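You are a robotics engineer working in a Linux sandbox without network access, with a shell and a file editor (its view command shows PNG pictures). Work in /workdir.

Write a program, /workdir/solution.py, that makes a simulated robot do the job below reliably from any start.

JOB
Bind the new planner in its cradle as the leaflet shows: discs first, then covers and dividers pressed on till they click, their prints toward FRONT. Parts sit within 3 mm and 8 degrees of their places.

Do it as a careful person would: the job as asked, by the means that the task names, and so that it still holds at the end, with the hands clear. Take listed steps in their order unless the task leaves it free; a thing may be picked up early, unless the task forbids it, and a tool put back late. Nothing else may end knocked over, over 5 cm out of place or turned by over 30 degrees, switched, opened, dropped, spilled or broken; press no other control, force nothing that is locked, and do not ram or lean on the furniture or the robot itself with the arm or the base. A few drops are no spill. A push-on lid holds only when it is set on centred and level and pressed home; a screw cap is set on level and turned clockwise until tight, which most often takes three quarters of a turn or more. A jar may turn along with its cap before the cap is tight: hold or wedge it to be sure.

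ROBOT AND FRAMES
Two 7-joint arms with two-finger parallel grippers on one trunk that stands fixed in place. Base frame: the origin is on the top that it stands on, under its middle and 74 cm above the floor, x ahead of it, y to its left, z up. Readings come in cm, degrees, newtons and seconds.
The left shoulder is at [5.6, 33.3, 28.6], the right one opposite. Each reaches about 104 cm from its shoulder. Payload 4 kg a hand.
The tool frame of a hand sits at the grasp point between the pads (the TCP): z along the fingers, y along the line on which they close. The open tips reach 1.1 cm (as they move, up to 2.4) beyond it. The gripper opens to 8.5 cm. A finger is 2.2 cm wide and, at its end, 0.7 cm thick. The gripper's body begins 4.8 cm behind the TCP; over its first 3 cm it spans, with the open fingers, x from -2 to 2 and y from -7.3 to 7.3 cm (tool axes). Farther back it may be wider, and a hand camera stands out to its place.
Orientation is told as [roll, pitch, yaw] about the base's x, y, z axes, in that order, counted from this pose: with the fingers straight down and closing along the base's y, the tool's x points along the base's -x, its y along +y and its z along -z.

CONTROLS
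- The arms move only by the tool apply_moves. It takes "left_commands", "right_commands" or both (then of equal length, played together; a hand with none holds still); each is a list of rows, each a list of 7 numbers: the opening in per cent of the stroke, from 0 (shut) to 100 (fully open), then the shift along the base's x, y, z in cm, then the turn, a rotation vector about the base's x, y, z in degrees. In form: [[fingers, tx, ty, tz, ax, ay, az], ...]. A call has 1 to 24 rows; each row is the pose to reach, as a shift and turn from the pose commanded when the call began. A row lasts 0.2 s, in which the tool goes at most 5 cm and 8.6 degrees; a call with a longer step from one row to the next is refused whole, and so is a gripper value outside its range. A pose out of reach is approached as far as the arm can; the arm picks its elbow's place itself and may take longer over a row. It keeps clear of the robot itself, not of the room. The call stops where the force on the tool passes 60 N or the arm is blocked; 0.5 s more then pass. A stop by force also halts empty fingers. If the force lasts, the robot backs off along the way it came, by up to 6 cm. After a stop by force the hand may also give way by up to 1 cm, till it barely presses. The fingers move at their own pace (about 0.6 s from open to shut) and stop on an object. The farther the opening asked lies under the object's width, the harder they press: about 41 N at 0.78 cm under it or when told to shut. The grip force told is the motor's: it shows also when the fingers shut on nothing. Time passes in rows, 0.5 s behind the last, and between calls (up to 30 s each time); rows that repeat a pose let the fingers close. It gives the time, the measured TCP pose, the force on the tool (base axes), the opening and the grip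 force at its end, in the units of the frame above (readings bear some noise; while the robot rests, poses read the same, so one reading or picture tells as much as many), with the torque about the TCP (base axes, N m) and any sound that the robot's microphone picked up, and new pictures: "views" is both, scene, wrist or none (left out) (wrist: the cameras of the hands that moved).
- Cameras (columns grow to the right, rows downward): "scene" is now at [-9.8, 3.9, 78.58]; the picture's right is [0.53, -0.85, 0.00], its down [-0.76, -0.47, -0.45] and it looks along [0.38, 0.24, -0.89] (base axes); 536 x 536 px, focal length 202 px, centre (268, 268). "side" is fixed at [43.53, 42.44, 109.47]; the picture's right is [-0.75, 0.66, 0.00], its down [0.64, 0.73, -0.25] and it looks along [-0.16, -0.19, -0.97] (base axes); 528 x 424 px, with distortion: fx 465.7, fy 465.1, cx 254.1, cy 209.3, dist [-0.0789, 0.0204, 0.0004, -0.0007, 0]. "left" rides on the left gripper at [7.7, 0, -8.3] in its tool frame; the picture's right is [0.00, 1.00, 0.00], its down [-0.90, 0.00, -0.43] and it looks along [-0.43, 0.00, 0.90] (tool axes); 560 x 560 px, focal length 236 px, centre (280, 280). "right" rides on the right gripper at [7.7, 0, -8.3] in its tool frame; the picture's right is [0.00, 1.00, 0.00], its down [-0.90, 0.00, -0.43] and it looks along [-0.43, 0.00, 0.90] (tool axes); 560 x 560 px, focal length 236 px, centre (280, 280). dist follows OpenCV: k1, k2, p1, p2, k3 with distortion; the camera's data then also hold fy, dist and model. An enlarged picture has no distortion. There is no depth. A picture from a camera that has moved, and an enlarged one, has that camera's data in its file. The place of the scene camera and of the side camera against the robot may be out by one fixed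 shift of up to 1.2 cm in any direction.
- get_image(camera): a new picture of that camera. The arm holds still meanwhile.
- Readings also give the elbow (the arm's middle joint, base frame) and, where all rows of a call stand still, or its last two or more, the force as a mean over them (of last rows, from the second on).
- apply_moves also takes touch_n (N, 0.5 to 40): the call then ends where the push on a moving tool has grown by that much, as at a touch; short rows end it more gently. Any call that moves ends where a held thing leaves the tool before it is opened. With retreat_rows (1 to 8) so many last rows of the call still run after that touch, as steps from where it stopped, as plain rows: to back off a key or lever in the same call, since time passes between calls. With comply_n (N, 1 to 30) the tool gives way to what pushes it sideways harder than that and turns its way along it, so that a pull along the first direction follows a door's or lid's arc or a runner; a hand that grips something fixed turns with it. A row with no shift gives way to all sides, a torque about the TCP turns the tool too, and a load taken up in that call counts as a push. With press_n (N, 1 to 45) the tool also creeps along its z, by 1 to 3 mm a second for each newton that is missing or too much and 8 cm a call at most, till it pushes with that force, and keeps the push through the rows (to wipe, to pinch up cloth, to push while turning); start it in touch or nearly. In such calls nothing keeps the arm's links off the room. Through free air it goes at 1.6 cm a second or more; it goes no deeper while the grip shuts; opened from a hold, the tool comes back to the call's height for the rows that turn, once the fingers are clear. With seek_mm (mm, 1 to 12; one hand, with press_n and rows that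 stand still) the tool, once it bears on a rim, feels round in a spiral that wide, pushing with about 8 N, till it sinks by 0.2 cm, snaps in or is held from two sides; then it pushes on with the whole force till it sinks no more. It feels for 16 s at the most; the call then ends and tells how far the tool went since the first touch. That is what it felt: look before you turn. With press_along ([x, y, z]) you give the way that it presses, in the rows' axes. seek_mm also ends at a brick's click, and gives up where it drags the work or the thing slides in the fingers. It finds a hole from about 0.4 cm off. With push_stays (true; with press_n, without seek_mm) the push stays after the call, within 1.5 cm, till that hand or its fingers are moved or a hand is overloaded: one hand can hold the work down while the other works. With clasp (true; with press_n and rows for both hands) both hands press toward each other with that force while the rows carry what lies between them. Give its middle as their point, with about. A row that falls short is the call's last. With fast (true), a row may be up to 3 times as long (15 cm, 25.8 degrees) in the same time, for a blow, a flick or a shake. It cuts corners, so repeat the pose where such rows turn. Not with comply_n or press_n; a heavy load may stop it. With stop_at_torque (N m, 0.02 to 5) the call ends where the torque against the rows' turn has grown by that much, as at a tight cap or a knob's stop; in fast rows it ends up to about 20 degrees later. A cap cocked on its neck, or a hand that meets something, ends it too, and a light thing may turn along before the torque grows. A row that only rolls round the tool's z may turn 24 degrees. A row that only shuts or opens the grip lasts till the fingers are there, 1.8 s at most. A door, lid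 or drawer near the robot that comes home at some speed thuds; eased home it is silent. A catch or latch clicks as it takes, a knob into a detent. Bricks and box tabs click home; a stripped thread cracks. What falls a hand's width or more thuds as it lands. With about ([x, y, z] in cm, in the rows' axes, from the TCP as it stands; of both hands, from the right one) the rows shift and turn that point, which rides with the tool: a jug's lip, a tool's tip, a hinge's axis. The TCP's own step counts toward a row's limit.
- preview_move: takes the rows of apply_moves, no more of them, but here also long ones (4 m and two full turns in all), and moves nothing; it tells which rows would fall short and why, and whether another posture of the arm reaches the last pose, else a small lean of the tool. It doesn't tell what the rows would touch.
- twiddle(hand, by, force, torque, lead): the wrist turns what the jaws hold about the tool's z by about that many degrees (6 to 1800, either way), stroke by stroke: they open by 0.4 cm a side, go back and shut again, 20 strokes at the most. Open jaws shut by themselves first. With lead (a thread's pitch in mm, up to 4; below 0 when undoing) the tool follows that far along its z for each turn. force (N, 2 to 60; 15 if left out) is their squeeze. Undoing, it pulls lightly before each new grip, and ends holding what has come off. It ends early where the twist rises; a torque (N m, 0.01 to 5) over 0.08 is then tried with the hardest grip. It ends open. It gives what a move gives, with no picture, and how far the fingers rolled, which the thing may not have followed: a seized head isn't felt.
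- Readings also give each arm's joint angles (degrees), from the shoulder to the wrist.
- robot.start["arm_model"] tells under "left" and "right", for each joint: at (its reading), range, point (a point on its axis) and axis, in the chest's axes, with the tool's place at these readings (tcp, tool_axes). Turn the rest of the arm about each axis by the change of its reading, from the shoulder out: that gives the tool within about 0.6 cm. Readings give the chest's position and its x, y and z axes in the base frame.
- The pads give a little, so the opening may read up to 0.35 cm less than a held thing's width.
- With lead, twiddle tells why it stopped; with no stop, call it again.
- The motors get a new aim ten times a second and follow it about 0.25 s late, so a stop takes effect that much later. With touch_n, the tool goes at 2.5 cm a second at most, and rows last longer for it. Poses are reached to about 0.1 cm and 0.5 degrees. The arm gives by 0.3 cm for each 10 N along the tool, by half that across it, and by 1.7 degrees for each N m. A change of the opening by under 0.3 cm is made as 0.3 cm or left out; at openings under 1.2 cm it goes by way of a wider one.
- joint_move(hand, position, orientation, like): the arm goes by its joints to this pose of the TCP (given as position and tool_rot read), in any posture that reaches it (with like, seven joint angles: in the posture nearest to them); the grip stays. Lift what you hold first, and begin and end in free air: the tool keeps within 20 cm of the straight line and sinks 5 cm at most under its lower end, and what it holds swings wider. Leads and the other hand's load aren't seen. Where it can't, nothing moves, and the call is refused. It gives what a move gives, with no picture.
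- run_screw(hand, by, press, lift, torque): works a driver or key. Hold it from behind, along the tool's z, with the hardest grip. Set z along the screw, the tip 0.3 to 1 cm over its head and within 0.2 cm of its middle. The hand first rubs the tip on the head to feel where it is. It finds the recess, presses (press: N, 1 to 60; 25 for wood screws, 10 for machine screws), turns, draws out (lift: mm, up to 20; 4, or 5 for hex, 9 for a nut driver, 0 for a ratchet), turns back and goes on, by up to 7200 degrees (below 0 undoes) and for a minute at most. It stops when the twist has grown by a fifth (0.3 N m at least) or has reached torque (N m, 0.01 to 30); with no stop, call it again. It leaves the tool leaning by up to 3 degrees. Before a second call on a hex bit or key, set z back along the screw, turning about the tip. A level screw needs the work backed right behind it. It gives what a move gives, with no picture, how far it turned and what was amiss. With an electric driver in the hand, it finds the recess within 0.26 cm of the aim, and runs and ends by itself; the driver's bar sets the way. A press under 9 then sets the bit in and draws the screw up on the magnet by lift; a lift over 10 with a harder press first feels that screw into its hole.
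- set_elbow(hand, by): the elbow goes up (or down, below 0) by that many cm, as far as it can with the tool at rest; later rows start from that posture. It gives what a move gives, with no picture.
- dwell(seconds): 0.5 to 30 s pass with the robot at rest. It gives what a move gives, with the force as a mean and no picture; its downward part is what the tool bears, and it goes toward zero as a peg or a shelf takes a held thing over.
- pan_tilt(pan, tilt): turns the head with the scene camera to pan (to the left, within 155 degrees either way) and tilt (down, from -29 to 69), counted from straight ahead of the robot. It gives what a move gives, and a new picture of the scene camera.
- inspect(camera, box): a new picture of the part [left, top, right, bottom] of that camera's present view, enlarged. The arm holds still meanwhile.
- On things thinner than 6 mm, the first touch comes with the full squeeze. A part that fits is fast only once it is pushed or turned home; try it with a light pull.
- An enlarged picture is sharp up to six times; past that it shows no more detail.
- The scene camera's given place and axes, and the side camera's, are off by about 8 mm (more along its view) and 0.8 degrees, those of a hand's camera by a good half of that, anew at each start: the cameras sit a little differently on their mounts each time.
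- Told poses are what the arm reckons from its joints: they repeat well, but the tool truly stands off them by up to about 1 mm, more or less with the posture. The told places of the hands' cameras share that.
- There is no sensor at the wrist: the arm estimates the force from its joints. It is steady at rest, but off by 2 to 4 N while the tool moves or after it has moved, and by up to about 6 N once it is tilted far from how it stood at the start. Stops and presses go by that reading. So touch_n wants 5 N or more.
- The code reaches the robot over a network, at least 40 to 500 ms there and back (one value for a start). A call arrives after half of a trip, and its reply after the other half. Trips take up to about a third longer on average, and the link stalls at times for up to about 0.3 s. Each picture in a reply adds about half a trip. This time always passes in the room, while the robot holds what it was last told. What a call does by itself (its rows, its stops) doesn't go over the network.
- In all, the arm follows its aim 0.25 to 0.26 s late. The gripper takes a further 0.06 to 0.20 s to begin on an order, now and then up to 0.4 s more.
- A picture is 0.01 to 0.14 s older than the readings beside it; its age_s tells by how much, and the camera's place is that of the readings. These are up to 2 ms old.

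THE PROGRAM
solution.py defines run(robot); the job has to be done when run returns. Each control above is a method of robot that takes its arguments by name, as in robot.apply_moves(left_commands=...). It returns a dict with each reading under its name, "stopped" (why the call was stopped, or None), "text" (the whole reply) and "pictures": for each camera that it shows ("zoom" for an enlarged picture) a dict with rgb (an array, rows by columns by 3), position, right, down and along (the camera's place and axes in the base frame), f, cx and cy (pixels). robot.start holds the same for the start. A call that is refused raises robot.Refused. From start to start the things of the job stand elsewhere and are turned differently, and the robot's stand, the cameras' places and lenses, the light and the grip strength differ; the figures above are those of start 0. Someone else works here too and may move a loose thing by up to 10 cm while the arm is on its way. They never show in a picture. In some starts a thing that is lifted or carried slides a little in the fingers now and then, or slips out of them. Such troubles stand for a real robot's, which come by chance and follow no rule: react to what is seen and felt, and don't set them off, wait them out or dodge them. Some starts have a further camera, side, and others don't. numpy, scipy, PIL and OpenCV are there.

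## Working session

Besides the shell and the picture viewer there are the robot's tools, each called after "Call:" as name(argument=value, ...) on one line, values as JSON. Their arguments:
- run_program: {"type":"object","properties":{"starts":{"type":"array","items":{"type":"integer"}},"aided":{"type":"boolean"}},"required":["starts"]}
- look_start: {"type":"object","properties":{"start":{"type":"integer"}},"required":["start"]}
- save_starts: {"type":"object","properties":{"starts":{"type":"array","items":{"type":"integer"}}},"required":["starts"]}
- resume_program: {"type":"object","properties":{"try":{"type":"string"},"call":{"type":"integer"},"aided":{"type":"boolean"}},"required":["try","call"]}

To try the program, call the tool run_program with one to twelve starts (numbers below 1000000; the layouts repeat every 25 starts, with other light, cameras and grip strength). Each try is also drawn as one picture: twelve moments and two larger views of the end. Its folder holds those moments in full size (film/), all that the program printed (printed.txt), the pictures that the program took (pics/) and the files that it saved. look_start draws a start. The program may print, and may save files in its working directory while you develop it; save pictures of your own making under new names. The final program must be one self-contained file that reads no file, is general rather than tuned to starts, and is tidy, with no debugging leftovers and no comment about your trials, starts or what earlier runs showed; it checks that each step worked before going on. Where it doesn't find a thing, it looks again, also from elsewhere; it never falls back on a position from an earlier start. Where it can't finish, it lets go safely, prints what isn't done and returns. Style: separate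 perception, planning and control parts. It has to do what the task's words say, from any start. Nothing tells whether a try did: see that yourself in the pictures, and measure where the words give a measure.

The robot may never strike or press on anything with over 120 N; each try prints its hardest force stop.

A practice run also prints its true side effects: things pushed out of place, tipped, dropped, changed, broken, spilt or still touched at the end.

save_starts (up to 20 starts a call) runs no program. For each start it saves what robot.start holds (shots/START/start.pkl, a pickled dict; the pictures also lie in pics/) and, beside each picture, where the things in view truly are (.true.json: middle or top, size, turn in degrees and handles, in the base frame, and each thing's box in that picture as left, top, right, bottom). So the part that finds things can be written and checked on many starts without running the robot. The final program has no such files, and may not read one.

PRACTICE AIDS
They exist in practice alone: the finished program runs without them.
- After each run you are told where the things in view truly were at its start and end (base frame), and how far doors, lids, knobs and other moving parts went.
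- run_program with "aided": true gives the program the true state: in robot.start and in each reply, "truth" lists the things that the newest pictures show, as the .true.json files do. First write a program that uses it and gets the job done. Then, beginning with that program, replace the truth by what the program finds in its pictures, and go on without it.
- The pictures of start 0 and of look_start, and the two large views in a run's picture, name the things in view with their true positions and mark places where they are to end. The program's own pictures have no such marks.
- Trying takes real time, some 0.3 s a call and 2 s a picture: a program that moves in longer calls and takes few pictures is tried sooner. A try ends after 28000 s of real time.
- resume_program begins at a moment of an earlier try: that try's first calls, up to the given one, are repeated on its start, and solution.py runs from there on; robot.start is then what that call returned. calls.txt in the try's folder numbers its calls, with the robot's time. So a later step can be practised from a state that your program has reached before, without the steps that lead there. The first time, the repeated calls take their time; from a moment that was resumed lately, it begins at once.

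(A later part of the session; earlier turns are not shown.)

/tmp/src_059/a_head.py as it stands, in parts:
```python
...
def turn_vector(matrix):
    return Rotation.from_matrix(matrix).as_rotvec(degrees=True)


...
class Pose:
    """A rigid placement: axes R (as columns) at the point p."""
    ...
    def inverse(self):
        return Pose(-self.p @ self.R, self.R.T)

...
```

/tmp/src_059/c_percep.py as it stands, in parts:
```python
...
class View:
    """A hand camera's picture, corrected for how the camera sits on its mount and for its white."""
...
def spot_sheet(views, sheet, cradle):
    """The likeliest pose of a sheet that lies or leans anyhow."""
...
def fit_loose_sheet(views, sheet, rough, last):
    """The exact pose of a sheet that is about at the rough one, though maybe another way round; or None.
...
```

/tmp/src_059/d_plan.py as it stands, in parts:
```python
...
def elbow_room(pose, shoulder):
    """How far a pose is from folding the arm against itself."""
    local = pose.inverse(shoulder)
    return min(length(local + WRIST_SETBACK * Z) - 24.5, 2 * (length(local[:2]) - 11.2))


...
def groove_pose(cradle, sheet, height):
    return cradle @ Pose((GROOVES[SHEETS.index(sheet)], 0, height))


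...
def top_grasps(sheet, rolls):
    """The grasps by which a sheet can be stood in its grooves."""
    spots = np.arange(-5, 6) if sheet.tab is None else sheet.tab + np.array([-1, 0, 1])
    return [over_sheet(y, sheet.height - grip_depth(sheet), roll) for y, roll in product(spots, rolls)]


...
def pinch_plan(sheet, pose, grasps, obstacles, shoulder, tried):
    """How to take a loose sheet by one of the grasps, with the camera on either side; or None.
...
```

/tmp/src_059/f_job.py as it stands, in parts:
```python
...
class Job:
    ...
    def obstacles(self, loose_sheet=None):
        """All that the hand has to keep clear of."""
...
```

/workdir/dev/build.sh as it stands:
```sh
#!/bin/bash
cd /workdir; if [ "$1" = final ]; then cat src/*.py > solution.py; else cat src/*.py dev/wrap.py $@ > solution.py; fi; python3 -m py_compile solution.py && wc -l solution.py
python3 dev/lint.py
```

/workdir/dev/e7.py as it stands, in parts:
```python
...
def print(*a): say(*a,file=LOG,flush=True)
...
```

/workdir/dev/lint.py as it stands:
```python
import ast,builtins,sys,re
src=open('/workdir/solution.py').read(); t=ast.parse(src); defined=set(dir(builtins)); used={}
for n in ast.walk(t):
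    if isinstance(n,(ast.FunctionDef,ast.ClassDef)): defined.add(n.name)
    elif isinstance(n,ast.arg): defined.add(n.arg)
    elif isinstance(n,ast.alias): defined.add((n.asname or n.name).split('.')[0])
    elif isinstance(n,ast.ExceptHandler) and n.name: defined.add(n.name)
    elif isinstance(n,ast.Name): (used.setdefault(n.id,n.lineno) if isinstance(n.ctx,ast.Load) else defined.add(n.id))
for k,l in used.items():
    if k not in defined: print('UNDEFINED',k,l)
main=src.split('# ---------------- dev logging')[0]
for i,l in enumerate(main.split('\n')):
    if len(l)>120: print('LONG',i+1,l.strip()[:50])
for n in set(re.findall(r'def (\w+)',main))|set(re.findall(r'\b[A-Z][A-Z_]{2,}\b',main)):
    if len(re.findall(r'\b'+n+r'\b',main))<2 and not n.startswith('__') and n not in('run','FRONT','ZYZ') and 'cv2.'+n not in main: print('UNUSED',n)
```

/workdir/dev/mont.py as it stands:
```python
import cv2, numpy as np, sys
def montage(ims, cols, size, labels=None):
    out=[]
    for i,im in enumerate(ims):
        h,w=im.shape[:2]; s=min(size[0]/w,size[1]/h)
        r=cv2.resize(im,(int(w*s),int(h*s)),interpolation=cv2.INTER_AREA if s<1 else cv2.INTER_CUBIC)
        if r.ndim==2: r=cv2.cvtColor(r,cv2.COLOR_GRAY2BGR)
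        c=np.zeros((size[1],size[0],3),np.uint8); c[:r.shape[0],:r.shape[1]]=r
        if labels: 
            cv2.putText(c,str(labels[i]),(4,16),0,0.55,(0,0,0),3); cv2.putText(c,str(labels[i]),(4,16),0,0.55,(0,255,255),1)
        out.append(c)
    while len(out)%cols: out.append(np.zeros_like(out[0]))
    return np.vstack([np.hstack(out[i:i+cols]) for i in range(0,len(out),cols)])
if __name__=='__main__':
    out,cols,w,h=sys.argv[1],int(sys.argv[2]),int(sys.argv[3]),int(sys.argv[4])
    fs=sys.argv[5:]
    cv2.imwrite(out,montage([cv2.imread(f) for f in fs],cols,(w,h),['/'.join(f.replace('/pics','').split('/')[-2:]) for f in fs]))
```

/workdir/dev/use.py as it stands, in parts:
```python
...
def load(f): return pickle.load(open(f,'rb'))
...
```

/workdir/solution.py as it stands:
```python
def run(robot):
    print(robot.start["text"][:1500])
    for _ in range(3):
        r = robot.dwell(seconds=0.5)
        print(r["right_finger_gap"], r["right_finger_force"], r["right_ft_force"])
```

```bash
cd /workdir && cat src/b_parts.py; cat dev/use.py; cat runs/061_start161/pics/269_zoom.json; sed -n '/^class View/,/^def /p' src/c_percep.py; sed -n '/^def spot_sheet/,$p' src/c_percep.py
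```

```text
# ======================================================================================
# The parts, and what the leaflet asks
# ======================================================================================

def loop(corners):
    corners = np.array(corners, float)
    return list(zip(corners, np.roll(corners, -1, 0)))


def rectangle(x0, x1, y0, y1, z):
    """A level outline, anticlockwise from above where x0 < x1 and y0 < y1."""
    return loop([(x0, y0, z), (x1, y0, z), (x1, y1, z), (x0, y1, z)])


def cut(edges, size=1.3):
    """Edges as short pieces: an array of pieces by two ends by three coordinates."""
    pieces = []
    for a, b in np.array(edges, float):
        points = np.linspace(a, b, max(1, round(length(b - a) / size)) + 1)
        pieces += zip(points, points[1:])
    return np.array(pieces)


DISC_COLOURS = ("gold", "red", "gold", "red", "gold", "red", "gold")
DISC_RADIUS, DISC_THICKNESS, DISC_FILLET = 2.2, 0.5, 0.15
DISC_FACE = lattice(np.linspace(-1.8, 1.8, 7), np.linspace(-1.8, 1.8, 7), 0)
DISC_BODY = [(-2.1, 2.1, -1.1, 1.1, -0.25, 0.25), (-1.1, 1.1, -2.1, 2.1, -0.25, 0.25)]

# tint and lightness: as measured by the functions of those names. tab: the y of the tab's middle.
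# seat: the height of the punched edge once it is bound.
Sheet = namedtuple("Sheet", "name tint lightness patterned half_length shoulder height tab seat")
SHEETS = (  # from the back groove to the one at FRONT
    Sheet("plain cover", (-0.5, 0.3), 4.1, False, 9.3, 12.8, 12.8, None, 4.33),
    Sheet("December divider", (1.05, -0.1), 4.3, False, 8.9, 11.2, 13.1, 5.75, 4.52),
    Sheet("November divider", (0.2, 1.0), 4.7, False, 8.9, 11.15, 13.05, 0.0, 4.55),
    Sheet("October divider", (-0.35, -0.35), 4.6, False, 8.9, 11.2, 13.1, -5.75, 4.52),
    Sheet("floral cover", (-0.3, 0.1), 4.6, True, 9.3, 12.8, 12.8, None, 4.33),
)
SHEET_THICKNESS, TAB_HALF_LENGTH = 0.2, 2.45

# marks: level outlines by which a fixture is spotted, each with the quality that is stronger inside it.
# edges: those by which it is measured. boxes: the bodies that may hide them.
Fixture = namedtuple("Fixture", "name corners marks edges boxes")

# The cradle: a plate with the FRONT label, two rails with six blocks between them, and a grooved post at each end.
SLOTS = lattice(0, 2.54 * np.arange(-3, 4), 3.4)
GROOVES = 0.635 * np.arange(-2, 3)
POST_TOP = 7.2
POSTS = [(-1.67, 1.67, -10.1, -8.53, 0, POST_TOP), (-1.67, 1.67, 8.53, 10.1, 0, POST_TOP)]
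CRADLE_BODY = POSTS + [(-4.13, 4.13, -10.68, 10.68, 0, 1.13), (-3.2, 3.2, -8.5, 8.5, 0, 2.7)]
LABEL = rectangle(3.29, 4.16, -2.98, 2.98, 1.26)
PLATE = rectangle(-4.13, 4.13, -10.68, 10.68, 1.13)
BLOCK_TOPS = [edge for y in 2.54 * np.arange(-2.5, 3) for edge in rectangle(-2.25, 2.25, y - 0.845, y + 0.845, 2.72)]
CRADLE = Fixture(
    "cradle", lattice((-4.3, 4.3), (-10.8, 10.8), (0, POST_TOP)), [("red", 3 * LABEL), ("light", PLATE[:3])],
    LABEL + PLATE + loop([(3.2, -8.5, 2.7), (3.2, 8.5, 2.7), (3.2, 8.5, 1.2), (3.2, -8.5, 1.2)])
    + [((-3.2, -8.5, 2.7), (-3.2, 8.5, 2.7))]
    + [edge for end in (-1, 1) for edge in rectangle(-1.67, 1.67, end * 8.53, end * 10.1, POST_TOP)[1:]]
    + [((x, y, 1.3), (x, y, POST_TOP)) for x in (-1.67, 1.67) for y in (-10.1, -8.53, 8.53, 10.1)],
    CRADLE_BODY + [(-1.5, 1.5, -9.3, 9.3, 0, 17.5), (-2.2, 2.2, -8, 8, 0, 4.5)])
EMPTY_CRADLE = CRADLE._replace(marks=CRADLE.marks + [("light", BLOCK_TOPS)], edges=CRADLE.edges + BLOCK_TOPS,
                               boxes=CRADLE_BODY)

# The two wooden stands: a board with a holder for each disc, and a rack with a berth for each sheet.
STAND_FLOOR = 0.8
HOLDERS = np.vstack([lattice(4.05, (6.75, 2.25, -2.25, -6.75), 3.0), lattice(-3.95, (4.5, 0, -4.5), 3.0)])
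HOLDER_BOXES = [(x - 1.6, x + 1.6, y - 0.81, y + 0.81, 0, 2.0) for x, y, _ in HOLDERS]
BOARD_RIM = rectangle(-8, 8, -10, 10, STAND_FLOOR)
BOARD = Fixture("disc board", lattice((-8, 8), (-10, 10), (0, 5.2)), [("wooden", BOARD_RIM)],
                BOARD_RIM + rectangle(-8, 8, -10, 10, 0), [(-8, 8, -10, 10, 0, STAND_FLOOR)] + HOLDER_BOXES)
BERTHS = 4.2 * np.arange(-2, 3)
RACK_RIM = rectangle(-10.5, 10.5, -10.5, 10.5, STAND_FLOOR)[:3]
RACK_RAILS = [edge for x in BERTHS for y in (-7, 5.75)
              for edge in rectangle(x + 0.26, min(x + 3.94, 9.9), y, y + 1.25, 3.4)]
RACK_BODY = [(-10.5, 10.5, -10.5, 10.5, 0, STAND_FLOOR)] + [(-9.9, 9.9, y, y + 1.25, 0, 3.4) for y in (-7, 5.75)]
RACK = Fixture("cover rack", lattice((-10.5, 10.5), (-10.5, 10.5), (0, 14)), [("wooden", RACK_RIM)],
               RACK_RIM + rectangle(-10.5, 10.5, -10.5, 10.5, 0) + RACK_RAILS,
               RACK_BODY[:1] + [(x - 0.3, x + 0.2, -9.3, 9.3, 0, 13) for x in BERTHS])

# The hand, in the tool's frame.
CAMERA = Pose((7.68, 0, -8.32), turn(-25.5 * Y) @ turn(90 * Z))
FINGER_HALF_WIDTH = 1.1
TIP_REACH, WIDE_TIP_REACH, OPEN_TIP_REACH = 2.35, 2.1, 1.1  # with the fingers shut, a disc apart, and fully open
NARROW_PADS = lattice((-1, 0, 1), np.linspace(-1.9, 1.9, 7), (TIP_REACH - 0.1, 1, 0, -1.5))
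WIDE_PADS = lattice((-1, 0, 1), (-3.5, -2.9, -2.3, 2.3, 2.9, 3.5), (WIDE_TIP_REACH - 0.1, 1, 0, -1.5))
OPEN_PADS = lattice((-1, 0, 1), (-5, -4.3, 4.3, 5), (OPEN_TIP_REACH - 0.1, 0, -1.5))
HAND_BODY = np.vstack([lattice((-1.4, 1.4), (-5.5, -3, 3, 5.5), (-2, -3.5)),
                       lattice((-2, 2), np.linspace(-6.6, 6.6, 9), (-5, -7)),
                       lattice((-4, -2, 0, 2, 4), np.linspace(-4.5, 4.5, 7), np.arange(-24, -8, 1.5)),
                       lattice((6, 8, 10), np.linspace(-4.5, 4.5, 7), (-7.3, -9, -11))])
ARM_BASE = [(-4.3, 4.3, -5, 5, 0, 40)]


def pad_outlines(half_gap, reach, rounding):
    """The pieces of the open fingers' outlines that their camera sees, in the tool's frame."""
    tip = np.array([FINGER_HALF_WIDTH - rounding, half_gap, reach - rounding])
    edges = [((-FINGER_HALF_WIDTH, half_gap, -2.2), (-FINGER_HALF_WIDTH, half_gap, 0.4)),
             ((-0.6, half_gap, reach), (0.6, half_gap, reach)), (tip + 0.1 * Y, tip + 0.62 * Y)]
    points = np.stack([np.linspace(a, b, 11) for a, b in edges])
    pieces = np.stack([points[:, :-1], points[:, 1:]], 2).reshape(-1, 2, 3)
    return np.vstack([pieces, pieces * (1, -1, 1)])


def sheet_outline(sheet):
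    """The outline of a sheet's printed face."""
    corners = [(-sheet.half_length, sheet.shoulder), (-sheet.half_length, 0),
               (sheet.half_length, 0), (sheet.half_length, sheet.shoulder)]
    if sheet.tab is not None:
        right, left = sheet.tab + TAB_HALF_LENGTH, sheet.tab - TAB_HALF_LENGTH
        corners += [(right, sheet.shoulder), (right, sheet.height), (left, sheet.height), (left, sheet.shoulder)]
    return loop([(SHEET_THICKNESS / 2, y, z) for y, z in corners])


def about_middle(sheet, change):
    """A change of pose that is told about a sheet's middle, in the sheet's frame."""
    return Pose(sheet.height / 2 * Z) @ change @ Pose(-sheet.height / 2 * Z)


import pickle, json, glob, sys, time, os
for _f in sorted(glob.glob('/workdir/src/*.py')): exec(compile(open(_f).read(),_f,'exec'))
sys.path.insert(0,'/workdir/dev')
from mont import montage
np.set_printoptions(suppress=True,linewidth=170,precision=2)
def load(f): return pickle.load(open(f,'rb'))
def show(p): return None if p is None else (p.p[:2].round(2).tolist(),round(float(p.heading),1))
def draw(view,ends,k=2,col=(0,200,0),im=None):
    if im is None: im=cv2.resize(view.rgb[...,::-1].clip(0,255).astype(np.uint8),None,fx=k,fy=k,interpolation=cv2.INTER_CUBIC)
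    for e in ends:
        if e.ndim==1: cv2.circle(im,tuple(np.round((e+.5)*k-.5).astype(int)),1,col,-1); continue
        m=e.mean(0); e=m+(e-m)*.6
        a,b=[tuple(np.round(((p+.5)*k-.5)*16).astype(int)) for p in e]
        cv2.line(im,a,b,col,1,cv2.LINE_AA,4)
    return im
SC=[]
def spy(name):
    f=globals()[name]
    def g(*a,**k):
        r=f(*a,**k); SC.append((name,r[1] if isinstance(r,tuple) else r)); return r
    globals()[name]=g
for _n in('search_table','fit_edges','best_fit','edge_share'): spy(_n)
def last(name,n=1): return np.round([v for k,v in SC if k==name][-n:],2)
import re
def rec(run,n,raw=False):
    d=load(f'runs/{run}/v{n:03d}.pkl'); v=View(d['pic']) if raw or not d['mount'] else View(d['pic'],Pose(*d['mount']),d['white'])
    v.cradle=Pose(*d['cradle']) if d['cradle'] else None; v.stands={k:Pose(*p) for k,p in d['stands'].items()}; v.truth=d['truth']; return v
def shots(run):
    tool={}; out=[]
    for l in open(f'runs/{run}/log.txt'):
        m=re.match(r'(\d+) \w+ J? ([lr]) [\d.]+ (\[.*?\]) (\[.*?\])',l)
        if m: tool[m[2]]=Pose(eval(m[3]),Rotation.from_euler('xyz',eval(m[4]),degrees=True).as_matrix()@ZERO_AXES)
        m=re.match(r'(\d+) (inspect|get_image) (\w+) (\w+)',l)
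        if m: out.append((int(m[1]),m[3][0],m[4],tool.get(m[3][0])))
    return out
{"position": [45.96, -15.58, 38.87], "right": [-0.0016, -1.0, -0.0036], "down": [-0.815, -0.0008, 0.5795], "along": [-0.5795, 0.0038, -0.815], "f": 719.2, "cx": 599.6, "cy": 423.0, "age_s": 0.104}class View:
    """A hand camera's picture, corrected for how the camera sits on its mount and for its white."""

    def __init__(self, picture, mount=Pose(), white=1.0):
        axes = np.array([picture["right"], picture["down"], picture["along"]], float).T
        self.told = Pose(picture["position"], Rotation.from_matrix(axes).as_matrix())
        self.pose = self.told @ mount
        self.rgb = (picture["rgb"] / white).astype(np.float32)
        self.size = np.array(self.rgb.shape[1::-1])
        self.f = picture["f"]
        self.centre = np.array([picture["cx"], picture["cy"]]) - 0.5

    def project(self, points, pose=None):
        local = (pose or self.pose).inverse(points)
        return self.centre + self.f * local[..., :2] / np.maximum(local[..., 2:], 0.1)

    def shows(self, points):
        """Whether points lie in the picture, and short of the part that the fingers fill."""
        local, pixels = self.pose.inverse(points), self.project(points)
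        inside = np.all((pixels > 3) & (pixels < self.size - 4), -1)
        return inside & (local[..., 2] > 2) & (local[..., 1] < 0.1 * local[..., 2])

    def point_at(self, pixels, height):
        """The points at the given height that the pixels show."""
        rays = np.insert(pixels - self.centre, 2, self.f, -1) @ self.pose.R.T
        return self.pose.p + rays * (height - self.pose.p[2]) / np.minimum(rays[..., 2:], -1)

    def free_of(self, things):
        """Which pixels show none of the things, each of which is given by its corners."""
        free = np.ones(self.rgb.shape[:2], np.uint8)
        for corners in things:
            cv2.fillConvexPoly(free, cv2.convexHull(self.project(corners).astype(np.int32)), 0)
        return free

    def colours(self, points):
        return sample(self.rgb, self.project(points))


def sample(image, pixels):
def spot_sheet(views, sheet, cradle):
    """The likeliest pose of a sheet that lies or leans anyhow."""
    middle = np.mean([view.pose.p[1] for view in views])
    centres = lattice(np.arange(10, 46, 1.5), middle + np.arange(-30, 30, 1.5), np.arange(0, 15, 2))
    choices, found = [[hue_mask(view, sheet, *limits) for view in views]
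                      for limits in ((0.93, 0.3), (0.8, 0.3), (0.55, 0.3), (0.9, 0.05), (0.75, 0.1))], []
    if sheet.patterned:
        choices += 2 * [[white_mask(view, cradle) for view in views]]
    for masks in choices:
        pose, score = search_sheet(views, masks, sheet, centres)
        pose, share = fit_outline(views, sheet, pose)
        found.append((pose, score * share))
    return max(found, key=lambda fit: fit[1])[0]


def notch_contrast(view, pose):
    """How much the places of a sheet's notches differ from those beside them."""
    shades = np.log(view.colours(pose(SLOTS * Y + lattice(0, (-0.6, 0, 0.6), 0.8)[:, None])) + 6)
    return np.median(length(np.diff(shades, axis=0)).min(0))


def shows_print(view, sheet, pose):
    """Whether there is ink on the side of a divider's tab, or of a cover, that the view shows."""
    y, half, z = (0, 7, (3, 11)) if sheet.tab is None else (sheet.tab, 1.6, (11.6, 12.4))
    shades = lightness(view.colours(pose(lattice(0, np.linspace(y - half, y + half, 50), np.linspace(*z, 8)))))
    return np.median(shades) - np.percentile(shades, 8) > 0.3


def fit_loose_sheet(views, sheet, rough, last):
    """The exact pose of a sheet that is about at the rough one, though maybe another way round; or None.

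    Where two ways round look alike, it is the one that is turned less from the sheet's last pose.
    """
    frontal = max(views, key=lambda view: abs(unit(rough.inverse(view.pose.p) - sheet.height / 2 * Z)[0]))
    fits = []
    for flip in FLIPS:
        pose, share = fit_outline(views, sheet, rough @ about_middle(sheet, Pose(R=turn(flip))))
        if sheet is SHEETS[0]:
            right_side = np.sum(pose.R[:, :2] * last.R[:, :2]) > 0
        else:
            right_side = shows_print(frontal, sheet, pose) == (pose.inverse(frontal.pose.p)[0] > 0)
        notches = min(np.mean([notch_contrast(view, pose) for view in views]), 0.3)
        fits.append((share + 0.1 * right_side + 0.5 * notches + 0.01 * np.sum(pose.R * last.R), pose, share))
    _, pose, share = max(fits, key=lambda fit: fit[0])
    return pose if share > 0.55 else None


def find_table_edge(views, cradle):
    """The x of the table's front edge: the one line at its height on which all the views agree."""
    places = cradle.p[0] + np.arange(10, 35, 0.1)
    strip = lattice(places, np.arange(-22, 23), 0).reshape(len(places), -1, 3)
    shades = np.log([view.colours(strip + view.pose.p * Y) + 6 for view in views])
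    return places[np.median(length(shades[:, 6:] - shades[:, :-6]), 2).min(0).argmax() + 3]
```

```bash
cd /workdir && dev/build.sh final && cat > /tmp/t161.py <<'E'
exec(open('/workdir/dev/use.py').read())
d=load('runs/062_start161/v205.pkl'); mount=Pose(*d['mount']); white=d['white']
places={k:Pose(*p) for k,p in d['stands'].items()}
def view(n):
    j=json.load(open(f'runs/061_start161/pics/{n}.json')); j['rgb']=cv2.imread(f'runs/061_start161/pics/{n}.png')[...,::-1]
    return View(j,mount,white)
sheet=SHEETS[2]; cradle=places['cradle']; rack=places[RACK.name]
rough=spot_sheet([view(f'{n}_right') for n in (260,262,264,267)],sheet,cradle)
print('rough',rough.p,turn_vector(rough.R))
vs=[view(f'{n}_zoom') for n in (269,271,273)]
pose=fit_loose_sheet(vs,sheet,rough,rack)
rel=rack.inverse@pose
print('pose',pose.p,turn_vector(pose.R),'rel',rel.p,turn_vector(rel.R))
job=Job.__new__(Job)
class A: pass
job.hand=A(); job.watcher=A(); job.hand.shoulder=np.array([5.6,-33.3,28.6]); job.watcher.shoulder=np.array([5.6,33.3,28.6])
job.places=places; job.bound=list(SHEETS[:2]); job.in_slots=list(DISC_COLOURS); job.on_board=[None]*7; job.table_edge=44
job.berths={SHEETS[0]:4.2,SHEETS[1]:-4.2,SHEETS[2]:8.4,SHEETS[3]:-8.4,SHEETS[4]:0}
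obs=job.obstacles(sheet); sh=job.hand.shoulder
groove=groove_pose(cradle,sheet,RELEASE_HEIGHT)
print([round(elbow_room(groove@g,sh),1) for g in top_grasps(sheet,ROLLS[::2])])
fitting=[g for g in top_grasps(sheet,ROLLS[::2]) if elbow_room(groove@g,sh)>1]
print(len(fitting), pinch_plan(sheet,pose,fitting,obs,sh,[]))
pickle.dump((pose.p,pose.R),open('/tmp/p161.pkl','wb'))
E
python /tmp/t161.py; grep -n "shoulder\|find_table_edge" runs/062_start161/log.txt | head; python - <<'E'
import pickle,glob
print(glob.glob('/workdir/shots/*')[:50])
E
```

```text
1657 solution.py
rough [33.34  3.72  0.2 ] [  8.18 -88.71  10.05]
pose [33.24  3.55 -0.14] [  8.7  -87.92   8.93] rel [10.45 -1.66 -0.14] [  0.02 -88.23  -0.03]
[np.float64(5.6), np.float64(4.4), np.float64(3.4), np.float64(2.4), np.float64(1.5), np.float64(0.9), np.float64(0.5), np.float64(0.3), np.float64(0.2), np.float64(6.2), np.float64(5.0), np.float64(3.8), np.float64(2.7), np.float64(1.7), np.float64(1.0), np.float64(0.5), np.float64(0.1), np.float64(-0.1), np.float64(6.9), np.float64(5.6), np.float64(4.3), np.float64(3.1), np.float64(2.0), np.float64(1.2), np.float64(0.5), np.float64(-0.0), np.float64(-0.4)]
17 None
30:  * find_table_edge 42.01  
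['/workdir/shots/3', '/workdir/shots/23', '/workdir/shots/8', '/workdir/shots/5', '/workdir/shots/17', '/workdir/shots/21', '/workdir/shots/9', '/workdir/shots/2', '/workdir/shots/11', '/workdir/shots/13', '/workdir/shots/6', '/workdir/shots/14', '/workdir/shots/19', '/workdir/shots/24', '/workdir/shots/7', '/workdir/shots/0', '/workdir/shots/22', '/workdir/shots/20', '/workdir/shots/10', '/workdir/shots/18', '/workdir/shots/15', '/workdir/shots/12', '/workdir/shots/16', '/workdir/shots/4', '/workdir/shots/1']
```

Call:
save_starts(starts=[161])

```text
shots/161: start.pkl, pics/000_scene.true.json, pics/000_right.true.json, pics/000_left.true.json, pics/000_side.true.json
```

```bash
cd /workdir && sed -n '/^def sample/,/^def spot_sheet/p' src/c_percep.py
```

```text
def sample(image, pixels):
    flat = pixels.reshape(-1, pixels.shape[-2], 2).astype(np.float32)
    values = cv2.remap(image, flat[..., 0], flat[..., 1], cv2.INTER_LINEAR, borderMode=cv2.BORDER_REPLICATE)
    return values.reshape(pixels.shape[:-1] + image.shape[2:])


def tint(rgb):
    """The logarithms of red over green and of green over blue, which shade hardly changes."""
    return -np.diff(np.log(rgb + 6), axis=-1)


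def lightness(rgb):
    return np.log(rgb.mean(-1) + 6)


QUALITIES = {"light": lightness, "red": lambda rgb: tint(rgb)[..., 0],
             "wooden": lambda rgb: np.minimum(tint(rgb).sum(-1), 0.35)}


def hidden(eye, points, boxes):
    """Whether one of the boxes lies between the eye and each point."""
    walls = np.reshape(boxes, (1, -1, 3, 2)) + np.array([0.02, -0.02])
    rays = eye - points + 1e-9
    crossings = (walls - points[:, None, :, None]) / rays[:, None, :, None]
    enter, leave = crossings.min(-1).max(-1), crossings.max(-1).min(-1)
    return ((leave > enter) & (leave > 0) & (enter < 1)).any(1)


def visible(view, fixture, pose):
    """The pieces of a fixture's edges that the view shows, in the fixture's frame."""
    pieces, eye = cut(fixture.edges), pose.inverse(view.pose.p)
    keep = view.shows(pose(pieces)).all(1)
    for share in (0.2, 0.8):
        keep &= ~hidden(eye, share * pieces[:, 0] + (1 - share) * pieces[:, 1], fixture.boxes)
    return pieces[keep]


def find_edges(image, pieces, reach):
    """For each drawn piece: a point on the clearest edge beside it, the normal, and the contrast."""
    middles, spans = pieces.mean(1), pieces[:, 1] - pieces[:, 0]
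    normals = unit(spans) @ [[0, 1], [-1, 0]]
    offsets = np.arange(-reach - 2, reach + 2.1, 0.5)
    along = np.linspace(-0.4, 0.4, 9)[:, None, None] * spans[:, None, None]
    across = offsets[:, None] * normals[:, None, None]
    profiles = np.atleast_3d(sample(image, middles[:, None, None] + along + across).mean(1))
    slopes = length(profiles[:, 4:] + profiles[:, 3:-1] - profiles[:, 1:-3] - profiles[:, :-4]) / 3
    before, here, after, offsets = slopes[:, :-2], slopes[:, 1:-1], slopes[:, 2:], offsets[3:-3]
    peaks = here * ((here > before) & (here >= after))
    best = np.arange(len(pieces)), (np.sqrt(peaks) * np.exp(-(offsets / reach) ** 2)).argmax(1)
    fine = (after - before)[best] / np.maximum((2 * here - before - after)[best], 1e-6)
    return middles + (offsets[best[1]] + np.clip(fine, -1, 1) / 4)[:, None] * normals, normals, peaks[best]


def edge_share(image, pieces):
    """The share of the drawn pieces that lie on an edge of the image."""
    if len(pieces) < 5:
        return 0.0
    marks, _, contrast = find_edges(image, pieces, 3)
    return np.mean(np.exp(-(length(marks - pieces.mean(1)) / 1.5) ** 2) * (contrast > 1.8))


def fit_edges(images, sketch, spread, reaches, start=None):
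    """Finds the unknowns at which a model's edges lie on those of the images.

    sketch(unknowns) draws the model's pieces for each image, and spread tells how far from zero
    each unknown is likely to be. Returns the unknowns and the share of pieces that lie on an edge.
    """
    spread = np.array(spread, float)
    unknowns = np.zeros(len(spread)) if start is None else np.array(start, float)
    if min(map(len, sketch(unknowns))) < 8:
        return unknowns, 0.0

    def misses(values):
        return ((np.concatenate(sketch(values)).mean(1) - marks) * normals).sum(1)

    for reach in reaches:
        found = [find_edges(image, pieces, reach) for image, pieces in zip(images, sketch(unknowns))]
        marks, normals, contrast = map(np.concatenate, zip(*found))
        miss, step = misses(unknowns), np.zeros(len(spread))
        slopes = np.stack([misses(unknowns + d) - miss for d in np.diag(spread / 1000)], 1) * 1000
        for scale in reach / np.array([1, 2, 4, 5, 6]):
            weights = np.clip((contrast - 1) / 4, 0, 1) / (1 + ((miss + slopes @ step) / scale) ** 2) ** 2
            step = -np.linalg.solve(slopes.T @ (slopes * weights[:, None]) + np.eye(len(spread)),
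                                    slopes.T @ (weights * miss) + unknowns / spread)
        unknowns = unknowns + step * spread
    return unknowns, np.mean([edge_share(image, pieces) for image, pieces in zip(images, sketch(unknowns))])


def best_fit(images, sketch, spread, reaches, starts):
    return max((fit_edges(images, sketch, spread, reaches, start) for start in starts), key=lambda fit: fit[1])


def search_table(view, marks, taken):
    """The place on the table that best shows the marks, at least a hand's span from those taken; and its score."""
    cell, half = 0.3, 52
    ground = np.stack(np.meshgrid(np.arange(0, 54, cell), view.pose.p[1] + np.arange(-66, 66, cell), 0,
                                  indexing="ij"), -1)[:, :, 0]
    allowed = view.shows(ground)
    for point in taken:
        allowed &= length(ground - point) > 14
    layers = []
    for quality, outlines in marks:
        pieces = cut(outlines)
        level = ground + pieces[0, 0, 2] * Z
        plan = QUALITIES[quality](cv2.GaussianBlur(view.colours(level), (0, 0), 0.5))
        rise = np.stack(np.gradient(plan), -1) * view.shows(level)[..., None]
        layers.append((cv2.GaussianBlur(rise / (length(rise)[..., None] + 0.04), (0, 0), 0.6), pieces))
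    best = (None, -1.0)
    for heading in range(-44, 46, 2):
        score = 0
        for rise, pieces in layers:
            turned = on_table(0, 0, heading)(pieces)[..., :2]
            kernel = np.zeros((2 * half + 1, 2 * half + 1, 2), np.float32)
            inward = unit(turned[:, 1] - turned[:, 0]) @ [[0, 1], [-1, 0]]
            np.add.at(kernel, tuple(np.round(turned.mean(1) / cell + half).astype(int).T), inward)
            score += sum(cv2.filter2D(rise[..., k], -1, kernel[..., k], borderType=cv2.BORDER_CONSTANT)
                         for k in (0, 1))
        score = score * allowed / sum(len(pieces) for _, pieces in layers)
        if score.max() > best[1]:
            best = on_table(*ground.reshape(-1, 3)[score.argmax(), :2], heading), score.max()
    return best


def spot(views, fixture, taken=()):
    """A fixture's rough pose by the view that shows it best, or None."""
    pose, score = max((search_table(view, fixture.marks, taken) for view in views), key=lambda found: found[1])
    return pose if score > 0.3 else None


def fit_fixture(view, fixture, pose):
    """A fixture's exact pose, or None if it isn't near the given one."""
    pieces = visible(view, fixture, pose)
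    shifts = np.linspace(-1.6, 1.6, 5)
    shift, share = best_fit([view.rgb], lambda six: [view.project((pose @ nudge(six))(pieces))],
                            (2, 2, 0.1, 0.1, 0.1, 4), (8, 8, 5, 3, 3), lattice(shifts, shifts, 0, 0, 0, 0))
    lengthwise = abs(pieces[:, 1, 1] - pieces[:, 0, 1]) > 0.01
    shares = [edge_share(view.rgb, view.project((pose @ nudge(shift))(pieces[way])))
              for way in (lengthwise, ~lengthwise)]
    return pose @ on_table(*shift[[0, 1, 5]]) if share > 0.72 and min(shares) > 0.45 else None


def refit(view, fixture, pose):
    """A fixture's pose as the arm reckons it in its present posture, or None if it is seen to have been moved."""
    pieces = visible(view, fixture, pose)
    if len(pieces) < 8:
        return pose
    shift, share = fit_edges([view.rgb], lambda six: [view.project((pose @ nudge(six))(pieces))],
                             (0.3, 0.3, 0.1, 0.1, 0.1, 0.6), (8, 6, 4, 3, 3))
    return pose @ on_table(*shift[[0, 1, 5]]) if share > 0.6 and nudge(shift).is_near(Pose(), 0.6, 1) else None


def measure_white(view, cradle):
    """The colour that the camera gives to the white cradle."""
    points = np.vstack([lattice(2.85, np.linspace(-8, 8, 30), 2.7), lattice(1.67, (-9, 9), np.linspace(4, 7, 8))])
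    colours = view.colours(cradle(points))
    colours = colours[colours.max(1) <= max(245, np.percentile(colours.max(1), 30))] + 1
    return np.median(colours / colours.mean(1, keepdims=True), 0)


def register(view, fixture, pose):
    """Corrects the view's camera pose by a fixture that it shows. Returns whether that worked."""
    pieces = pose(visible(view, fixture, pose))
    sight = unit(view.pose.inverse(pose.p))
    for across, along in (np.linspace(-1.5, 1.5, 7), 0), ((-0.4, 0, 0.4), (-1.6, -0.8, 0, 0.8, 1.6)):
        starts = [(*shift, 0, 0, 0) for shift in lattice(across, across, along) @ [X, Y, sight]]
        shift, share = best_fit([view.rgb], lambda six: [view.project(pieces, view.pose @ nudge(six))],
                                (0.7, 0.7, 0.7, 0.6, 0.6, 0.6), (10, 8, 5, 4, 3, 3), starts)
        view.pose = view.pose @ nudge(shift)
    return share > 0.6


def calibrate(views, cradle, finger_view):
    """The cradle's exact pose and the camera's mount, or None.

    The views, registered to the cradle, differ by a roll of the hand and so tell the tool's axis.
    The view of the open fingers tells the rest.
    """
    seen = [visible(view, EMPTY_CRADLE, cradle) for view in views]

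    def sketch(unknowns):
        pose, mount = cradle @ nudge(unknowns[:6]), nudge(unknowns[6:12])
        return ([view.project(pose(pieces), view.told @ mount) for view, pieces in zip(views, seen)]
                + [finger_view.project(pad_outlines(*unknowns[12:] + (4.27, 1.05, 0.15)), CAMERA @ mount)])

    spread = np.array([2, 2, 0.1, 0.2, 0.2, 4, 0.5, 0.5, 0.8, 0.6, 0.6, 0.6, 0.05, 0.05, 0.05])
    registered = np.concatenate([view.project(cradle(pieces)) for view, pieces in zip(views, seen)])
    start = least_squares(lambda unknowns: np.append(0.1 * (np.concatenate(sketch(unknowns)[:-1]) - registered),
                                                     unknowns / spread), 0 * spread).x
    unknowns, share = fit_edges([view.rgb for view in views + [finger_view]], sketch, spread, (10, 8, 5, 3, 3), start)
    return (cradle @ on_table(*unknowns[[0, 1, 5]]), nudge(unknowns[6:12])) if share > 0.6 else None


def disc_masks(rgb):
    """Which of the colours are those of a gold disc, and which those of a red one, whose gloss is pink."""
    redness, yellowness = np.moveaxis(tint(rgb), -1, 0)
    return {"gold": (yellowness > 0.48) & (redness < 0.4) & (redness > 0),
            "red": (redness > 0.6) | (redness > 0.18) & (yellowness < 0) & (lightness(rgb) > 4.8)}


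def read_disc(view, place):
    """The colour of the disc that stands at a place, or None. One that lies there shows its colour beside it too."""
    top = np.array([turn(angle * Y) @ Z for angle in range(-30, 71, 5)]) * (DISC_RADIUS - 0.2)
    masks = disc_masks(view.colours(place(top + lattice(0, (-0.2, 0, 0.2), 0)[:, None])))
    share, colour = max((mask.mean(1).max(), colour) for colour, mask in masks.items())
    drum = [turn(angle * Y) @ (0, y, DISC_RADIUS) for angle in range(0, 360, 10) for y in (-0.8, 0.8)]
    beside = cv2.convexHull(view.project(place(drum)).astype(np.float32))[:, 0]
    return colour if share > 0.55 and disc_masks(sample(view.rgb, beside))[colour].mean() < 0.18 else None


def read_discs(view, pose, centres):
    return [read_disc(view, pose @ Pose(centre)) for centre in centres]


def disc_contour(view, pose):
    """The pieces of a disc's contour in the view. The pose's z is the disc's axis."""
    angles = np.linspace(0, 2 * np.pi, 37)
    radial = np.stack([np.cos(angles), np.sin(angles), 0 * angles], 1)
    rim = (DISC_RADIUS - DISC_FILLET) * radial
    outward = unit(np.cross(np.cross(Z, radial), pose.inverse(view.pose.p) - rim))
    outward *= np.sign(pose.inverse(view.pose.p)[2])
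    points = rim + (DISC_THICKNESS / 2 - DISC_FILLET) * np.tanh(8 * outward) * Z + DISC_FILLET * outward
    pixels = view.project(pose(points))
    return np.stack([pixels[:-1], pixels[1:]], 1)


def spot_strays(view, known):
    """The colour and pixel of each patch that may be a disc, largest first. known: the corners of other things."""
    free, patches = view.free_of(known), []
    for colour, mask in disc_masks(cv2.GaussianBlur(view.rgb, (0, 0), 1)).items():
        _, _, stats, pixels = cv2.connectedComponentsWithStats(mask * free)
        for area, pixel in zip(stats[1:, cv2.CC_STAT_AREA], pixels[1:]):
            point = view.point_at(pixel, 0)
            area = area * (view.pose.inverse(point)[2] / view.f) ** 2
            if 1.5 < area < 45 and -2 < point[0] < 45 and view.shows(point):
                patches.append((area, colour, pixel))
    return [patch[1:] for patch in sorted(patches, key=lambda patch: -patch[0])]


def fit_stray(views, colour, points):
    """The pose of a disc that lies or leans anyhow near one of the points, with z along its axis; or None."""
    masks = [cv2.GaussianBlur(100 * disc_masks(view.rgb)[colour].astype(np.float32), (0, 0), 3) for view in views]
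    face = np.array([turn(angle * Z) @ X * radius for angle in range(0, 360, 15) for radius in (1.2, 2.0)])
    tilts = [np.eye(3)] + [turn(angle * Z) @ turn(tilt * Y) for angle in range(0, 360, 90) for tilt in (35, 75)]
    shifts, spread, fits = lattice(np.arange(-2, 2.1, 0.5), np.arange(-2, 2.1, 0.5), 0), (1, 1, 1, 25, 25), []

    def filled(probes):
        return np.mean([sample(mask, view.project(probes)) for view, mask in zip(views, masks)], (0, -1)) / 100

    for point, axes in product(points, tilts):
        guess = Pose(point + shifts[filled(Pose(point, axes)(face) + shifts[:, None]).argmax()], axes)

        def sketch(five):
            return [disc_contour(view, guess @ nudge([*five, 0])) for view in views]

        rough, _ = fit_edges(masks, sketch, spread, (30, 20, 12, 8))
        exact, share = fit_edges([view.rgb for view in views], sketch, spread, (6, 4, 3), rough)
        pose = guess @ nudge([*exact, 0])
        fits.append((pose, share * filled(pose(face)) * (pose(face)[:, 2].min() > -0.2)))
    pose, score = max(fits, key=lambda fit: fit[1])
    return pose + max(DISC_THICKNESS / 2 - pose.p[2], 0) * Z if score > 0.25 else None


def fit_held_disc(view, expected):
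    """The pose of a disc that is held across its diameter, on which it may have tipped."""
    shift, share = best_fit([view.rgb], lambda five: [disc_contour(view, expected @ nudge([*five, 0]))],
                            (0.3, 0.05, 0.3, 2, 12), (12, 8, 5, 3, 3), lattice(0, 0, (-0.3, 0, 0.3), 0, (-12, 0, 12)))
    return expected @ nudge([*shift, 0]) if share > 0.6 else expected


def read_berths(view, rack):
    """The x of each sheet's berth in the full rack, by the strips of their faces that show."""
    looks = []
    for x in BERTHS:
        colours = view.colours(rack(lattice(x + np.linspace(0.5, 1.1, 4), np.linspace(-7, 7, 40), 11.5)))
        looks.append([*np.median(tint(colours), 0), np.median(lightness(colours)), 5 * tint(colours)[:, 0].std()])
    expected = np.array([[*sheet.tint, sheet.lightness, sheet.patterned] for sheet in SHEETS])
    _, order = linear_sum_assignment(expected @ np.transpose(looks), maximize=True)
    return dict(zip(SHEETS, BERTHS[order]))


def face_look(view, pose):
    """The prevailing tint on the face of a sheet at about this pose, and how much it varies."""
    tints = tint(view.colours(pose(lattice(0, np.linspace(-7, 7, 30), np.linspace(3, 9, 15)))))
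    return np.median(tints, 0), tints[:, 0].std()


def name_sheet(view, pose):
    """The sheet whose print the view shows at about this pose."""
    face_tint, variation = face_look(view, pose)
    return min(SHEETS, key=lambda sheet: length(face_tint - sheet.tint) + 0.4 * (sheet.patterned != (variation > 0.18)))


def fit_sheet(view, sheet, pose, cradle):
    """The pose of a sheet that has shifted and turned in its own plane from the given one, or None."""
    pieces, spread = cut(sheet_outline(sheet)), (1, 1, 6)
    obstacles = POSTS + [(-DISC_RADIUS, DISC_RADIUS, -8, 8, 0, 5.6)]
    pieces = pieces[view.shows(pose(pieces)).all(1)
                    & ~hidden(cradle.inverse(view.pose.p), (cradle.inverse @ pose)(pieces.mean(1)), obstacles)]
    # At the end nearest to the camera, the edges of the sheets behind crowd that of this one.
    plain = pieces[pieces[..., 1].mean(1) * np.sign(pose.inverse(view.pose.p)[1]) < sheet.half_length - 0.01]

    def moved(unknowns):
        return pose @ about_middle(sheet, nudge([0, *unknowns, 0, 0]))

    likeness = 100 * np.exp(-(length(tint(view.rgb) - face_look(view, pose)[0]) / 0.25) ** 2)
    likeness, fits = cv2.GaussianBlur(likeness, (0, 0), 1.5), []
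    beside = pieces.mean(1) + np.multiply.outer((-0.25, 0.25), np.cross(unit(pieces[:, 1] - pieces[:, 0]), X))
    for start in lattice(np.linspace(-1, 1, 5), (-1.4, -0.7, 0, 0.7), (-6, 0, 6)):
        rough, _ = fit_edges([likeness], lambda three: [view.project(moved(three)(pieces))], spread, (12, 7), start)
        exact, share = fit_edges([view.rgb], lambda three: [view.project(moved(three)(plain))], spread, (5, 3), rough)
        inside, outside = sample(likeness, view.project(moved(exact)(beside))).mean(1)
        fits.append((share + (inside - outside) / 50, share, moved(exact)))
    _, share, found = max(fits, key=lambda fit: fit[0])
    return found if share > 0.5 else None


def hue_mask(view, sheet, likeness, strength):
    """Which pixels have about the hue of a sheet's face, and some share of its strength."""
    tints, hue = tint(cv2.GaussianBlur(view.rgb, (0, 0), 1)), unit(np.array(sheet.tint))
    mask = (length(tints) > 0.1 + strength * length(sheet.tint)) & (unit(tints) @ hue > likeness)
    return cv2.morphologyEx(mask.astype(np.uint8), cv2.MORPH_CLOSE, np.ones((9, 9), np.uint8))


def white_mask(view, cradle):
    """Which pixels on the table are whiter than it is, as the back of the patterned cover is."""
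    rgb = cv2.GaussianBlur(view.rgb, (0, 0), 1.5)
    ahead = cradle.inverse(view.point_at(np.indices(view.size).T, 0))[..., 0]
    table = (ahead > -5) & (ahead < 32) & (view.free_of([cradle(CRADLE.corners)]) > 0)
    usual = np.median(rgb[table], 0)
    return table & (length(tint(rgb)) < 0.6 * length(tint(usual))) & (lightness(rgb) > lightness(usual) - 0.3)


def search_sheet(views, masks, sheet, centres):
    """The pose near one of the centres at which the masks fill a sheet's outline and end there; and its score.

    Of many random poses the best are kept and varied, less and less.
    """
    masks = [np.pad(mask[1:-1, 1:-1].astype(np.float32), 1) for mask in masks]
    pieces = cut(sheet_outline(sheet)) - sheet.height / 2 * Z
    rim, outward = pieces.mean(1), np.cross(unit(pieces[:, 1] - pieces[:, 0]), X)
    turns = Rotation.from_quat(RANDOM.normal(size=(len(centres), 4)))
    for reach in np.geomspace(3, 0.1, 30):
        margin = (0.15 + reach / 2) * outward
        probes = np.stack([rim - margin, 0.6 * rim, rim + margin, rim])[:, None] @ turns.inv().as_matrix()
        probes += centres[:, None]
        filled = np.mean([sample(mask, view.project(probes[:3])) for view, mask in zip(views, masks)], (0, 3))
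        scores = (0.8, 0.2, -0.7) @ filled + 0.05 * np.minimum(probes[3, ..., 2].min(1), 0)
        best = np.argsort(-scores)[:50].repeat(16)
        found = Pose(centres[best[0]], turns[best[0]].as_matrix()) @ Pose(-sheet.height / 2 * Z), scores.max()
        steps = RANDOM.normal(0, reach, (len(best), 6)) * RANDOM.random((len(best), 1))
        flips = Rotation.from_rotvec(RANDOM.choice(FLIPS, len(best)), degrees=True)
        centres, turns = centres[best] + steps[:, :3], Rotation.from_rotvec(steps[:, 3:] / 5) * turns[best] * flips
    return found


def fit_outline(views, sheet, pose):
    """The pose near the given one at which a sheet's outline lies on the views' edges, and the share that does."""
    faces = [cut(sheet_outline(sheet)) * (np.sign(pose.inverse(view.pose.p)[0]), 1, 1) for view in views]

    def sketch(six):
        return [view.project((pose @ about_middle(sheet, nudge(six)))(face)) for view, face in zip(views, faces)]

    shift, share = fit_edges([view.rgb for view in views], sketch, (0.5, 0.5, 0.5, 3, 3, 3), (8, 6, 4, 3, 3))
    return pose @ about_middle(sheet, nudge(shift)), share


def spot_sheet(views, sheet, cradle):
```

```bash
cd /workdir && ls dev; cat dev/xdrop.py dev/x7.py; grep -c "spot_sheet" runs/0[3-6]*/log.txt | grep -v ":0" | wc -l; grep -h "spot_sheet" runs/0[3-6]*/log.txt | wc -l; nproc; cat dev/ed.py
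```

```text
build.sh
e1.py
e2.py
e3.py
e4.py
e5.py
e6.py
e7.py
ed.py
eng.py
evfind.py
evmoved.py
evreg.py
evsheet.py
evspot.py
evstray.py
geo.py
kin.py
l.sh
lib0.py
lib1.py
lint.py
m.png
m11.npy
mont.py
p1.py
r.sh
res.py
s.py
samples.py
st.sh
summ.py
sweep.py
t1.py
t2.py
t3.py
t4.py
t5.py
t6.py
t7.py
t8.py
tr.py
use.py
wrap.py
x1.py
x10.py
x11.py
x12.py
x2.py
x3.py
x4.py
x5.py
x6.py
x7.py
x8.py
x9.py
xdrop.py
# practice only: lets a sheet go on its way
import zlib
def _mkrng(s): return np.random.default_rng(zlib.crc32(str(s.link.robot.start['left_position']+s.link.robot.start['right_position']).encode())+SEED)
def drop(s,sheet,k):
    hand=s.hand
    rack, view = s.measure(RACK); s.berths = s.berths or read_berths(view, rack)
    berth = Pose((s.berths[sheet], 0, STAND_FLOOR))
    grasp = s.last_grasp = roomiest(top_grasps(sheet, ROLLS), [rack @ berth, groove_pose(s.cradle, sheet, RELEASE_HEIGHT)], hand.shoulder)
    hand.move(rack @ berth @ grasp + 4 * Z, opening=40); pick = s.check(RACK) @ berth @ grasp
    s.take([pick], SHEET_LIFT, SHEET_THICKNESS)
    way=list(interpolate(hand.pose,[p@grasp for p in sheet_route(pick @ grasp.inverse, s.cradle)],4.5)); st=hand.pose
    rows=[[0 if i<k-1 else 20,*(p.p-st.p).tolist(),*turn_vector(p.R@st.R.T).tolist()] for i,p in enumerate(way[:k+2])]
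    hand.drive('apply_moves',**{hand.side+'_commands':rows}); hand.opening=20
    raise Mishap(f'TEST DROP {sheet.name} row {k} at {(way[k]@grasp.inverse).p}')

# practice only: every sheet is let go once on its way; no discs, no pressing
_ts=Job.take_sheet; _DN=set()
def _take(s,sheet):
    if sheet in _DN or SHEETS.index(sheet) not in WHICH: return _ts(s,sheet)
    _DN.add(sheet); drop(s,sheet,int(s.rng.integers(*ROWS)))
Job.take_sheet=_take
_gr=Job.get_ready
def _g(s): s.rng=_mkrng(s); _gr(s)
Job.get_ready=_g
SEED=0; ROWS=(7,11); WHICH=(0,1,2,3,4)
35
288
2
def sub(f,a,b):
    s=open(f).read(); assert a in s,(f,a); open(f,'w').write(s.replace(a,b))
def between(f,a,b,new):
    s=open(f).read(); i=s.index(a); j=s.index(b,i) if b else len(s); open(f,'w').write(s[:i]+new+s[j:])
A,B,C,D,E,F=['/workdir/src/'+n+'.py' for n in('a_head','b_parts','c_percep','d_plan','e_control','f_job')]; W='/workdir/dev/wrap.py'
```

```bash
cd /workdir && cat dev/evfind.py; grep -c "spot_sheet" runs/0[3-6]*/log.txt | grep -v ":0" | tr '\n' ' '; f=$(grep -l spot_sheet runs/05*/log.txt | head -1); grep -n -B9 -A9 -m1 spot_sheet $f | cut -c1-170; python - <<'E'
import pickle
d=pickle.load(open('/workdir/runs/062_start161/v205.pkl','rb'))
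print([t for t in d['truth'] if 'nov' in t['name']])
E
```

```text
exec(open('dev/use.py').read())
def groups(pat):
    for d in sorted(glob.glob('runs/'+pat)):
        run=os.path.basename(d); cur=[]; name=None
        for l in open(d+'/log.txt'):
            m=re.search(r'TEST DROP (\w+ \w+)',l)
            if m: name=m[1]
            m=re.match(r'(\d+) get_image \w+ look_round',l)
            if m: cur.append(int(m[1]))
            if 'find_table_edge' in l: cur=[]
            if '* spot_sheet' in l and cur:
                yield run,cur,[s for s in SHEETS if s.name==name][0]; cur=[]
def truth(vs,sheet):
    return np.array([t['centre'] for v in vs for t in v.truth if sheet.name.lower() in t['name']][0])
runs/030_start115/log.txt:3 runs/031_start115/log.txt:1 runs/034_start2/log.txt:3 runs/035_start2/log.txt:1 runs/036_start1/log.txt:14 runs/036_start2/log.txt:8 runs/036_start3/log.txt:18 runs/037_start2/log.txt:11 runs/038_start1/log.txt:13 runs/038_start16/log.txt:4 runs/038_start3/log.txt:14 runs/038_start6/log.txt:16 runs/038_start9/log.txt:7 runs/039_start6/log.txt:7 runs/040_start6/log.txt:7 runs/044_start125/log.txt:1 runs/044_start126/log.txt:9 runs/046_start140/log.txt:1 runs/050_start146/log.txt:5 runs/050_start148/log.txt:3 runs/051_start1/log.txt:5 runs/051_start2/log.txt:1 runs/051_start3/log.txt:10 runs/051_start9/log.txt:18 runs/056_start1/log.txt:12 runs/056_start2/log.txt:6 runs/057_start2/log.txt:28 runs/057_start9/log.txt:28 runs/058_start2/log.txt:1 runs/058_start9/log.txt:1 runs/059_start2/log.txt:5 runs/059_start9/log.txt:1 runs/060_start10/log.txt:5 runs/060_start4/log.txt:15 runs/060_start5/log.txt:6 379-274 find_sheet  r 487.9 [27.8, 1.65, 30.1] [0.2, -8.7, -99.3] F [-2.3, 1.5, -0.7] gap 8.53 q [ 42  23 -27  82  12  86  11]
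380-275 look_round J r 490.9 [33.99, -35.78, 31.99] [-0.1, -10.1, -179.8] F [0.9, -0.2, -0.4] gap 8.53 q [ -2   4   3 101   1  85   5]
381-276 get_image right look_round 
382-277 look_round J r 494.5 [25.01, -17.74, 38.01] [0.1, -0.2, 179.9] F [0.6, -0.1, -1.3] gap 8.53 q [ 36  -9  -2 102   0  88 -38]
383-278 get_image right look_round 
384-279 look_round J r 497.2 [34.01, 0.31, 32.03] [0.1, -10.1, -179.9] F [-0.5, -0.4, 0.8] gap 8.53 q [ 44  23  -2  76  -6  88 -44]
385-280 get_image right look_round 
386-281 look_round J r 500.0 [44.03, -17.84, 26.01] [-0.1, -25.0, -180.0] F [-0.5, 2.7, 0.4] gap 8.53 q [ 16  34   0  74  -7  96 -16]
387-282 get_image right look_round 
388:  * spot_sheet <[27.93 -4.23 13.79] [  -9.97 -127.28   -5.19]>  
389-283 look_round J r 504.4 [34.03, -21.44, 32.01] [-0.2, -10.2, 179.9] F [1.6, -0.2, 1.0] gap 8.53 q [ 18   7  -1  98  -3  85 -18]
390-284 inspect right look_round 
391-285 look_round J r 507.7 [24.95, -3.34, 38.02] [0.1, -0.1, 180.0] F [-0.7, 0.4, -0.9] gap 8.53 q [ 54   5  -4  87   0  87 -58]
392-286 inspect right look_round 
393-287 look_round J r 510.8 [34.01, 14.65, 31.99] [0.2, -10.0, 179.8] F [-0.5, -0.2, -1.2] gap 8.53 q [ 54  40  -1  48  -8  98 -56]
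394-288 inspect right look_round 
395-289 look_round J r 513.4 [44.04, -3.45, 25.98] [-0.2, -25.0, 179.9] F [-1.8, 0.5, 0.0] gap 8.53 q [ 30  42   0  59 -12 101 -30]
396-290 inspect right look_round 
397-  * fit_loose_sheet None  None
[{'name': 'november divider', 'centre': [30.7, 4.6, 7.3], 'size': [17.8, 0.2, 13.0], 'yaw': 101.0, 'tilt': 2, 'foot_top_z': [0.8, 13.8]}]
```

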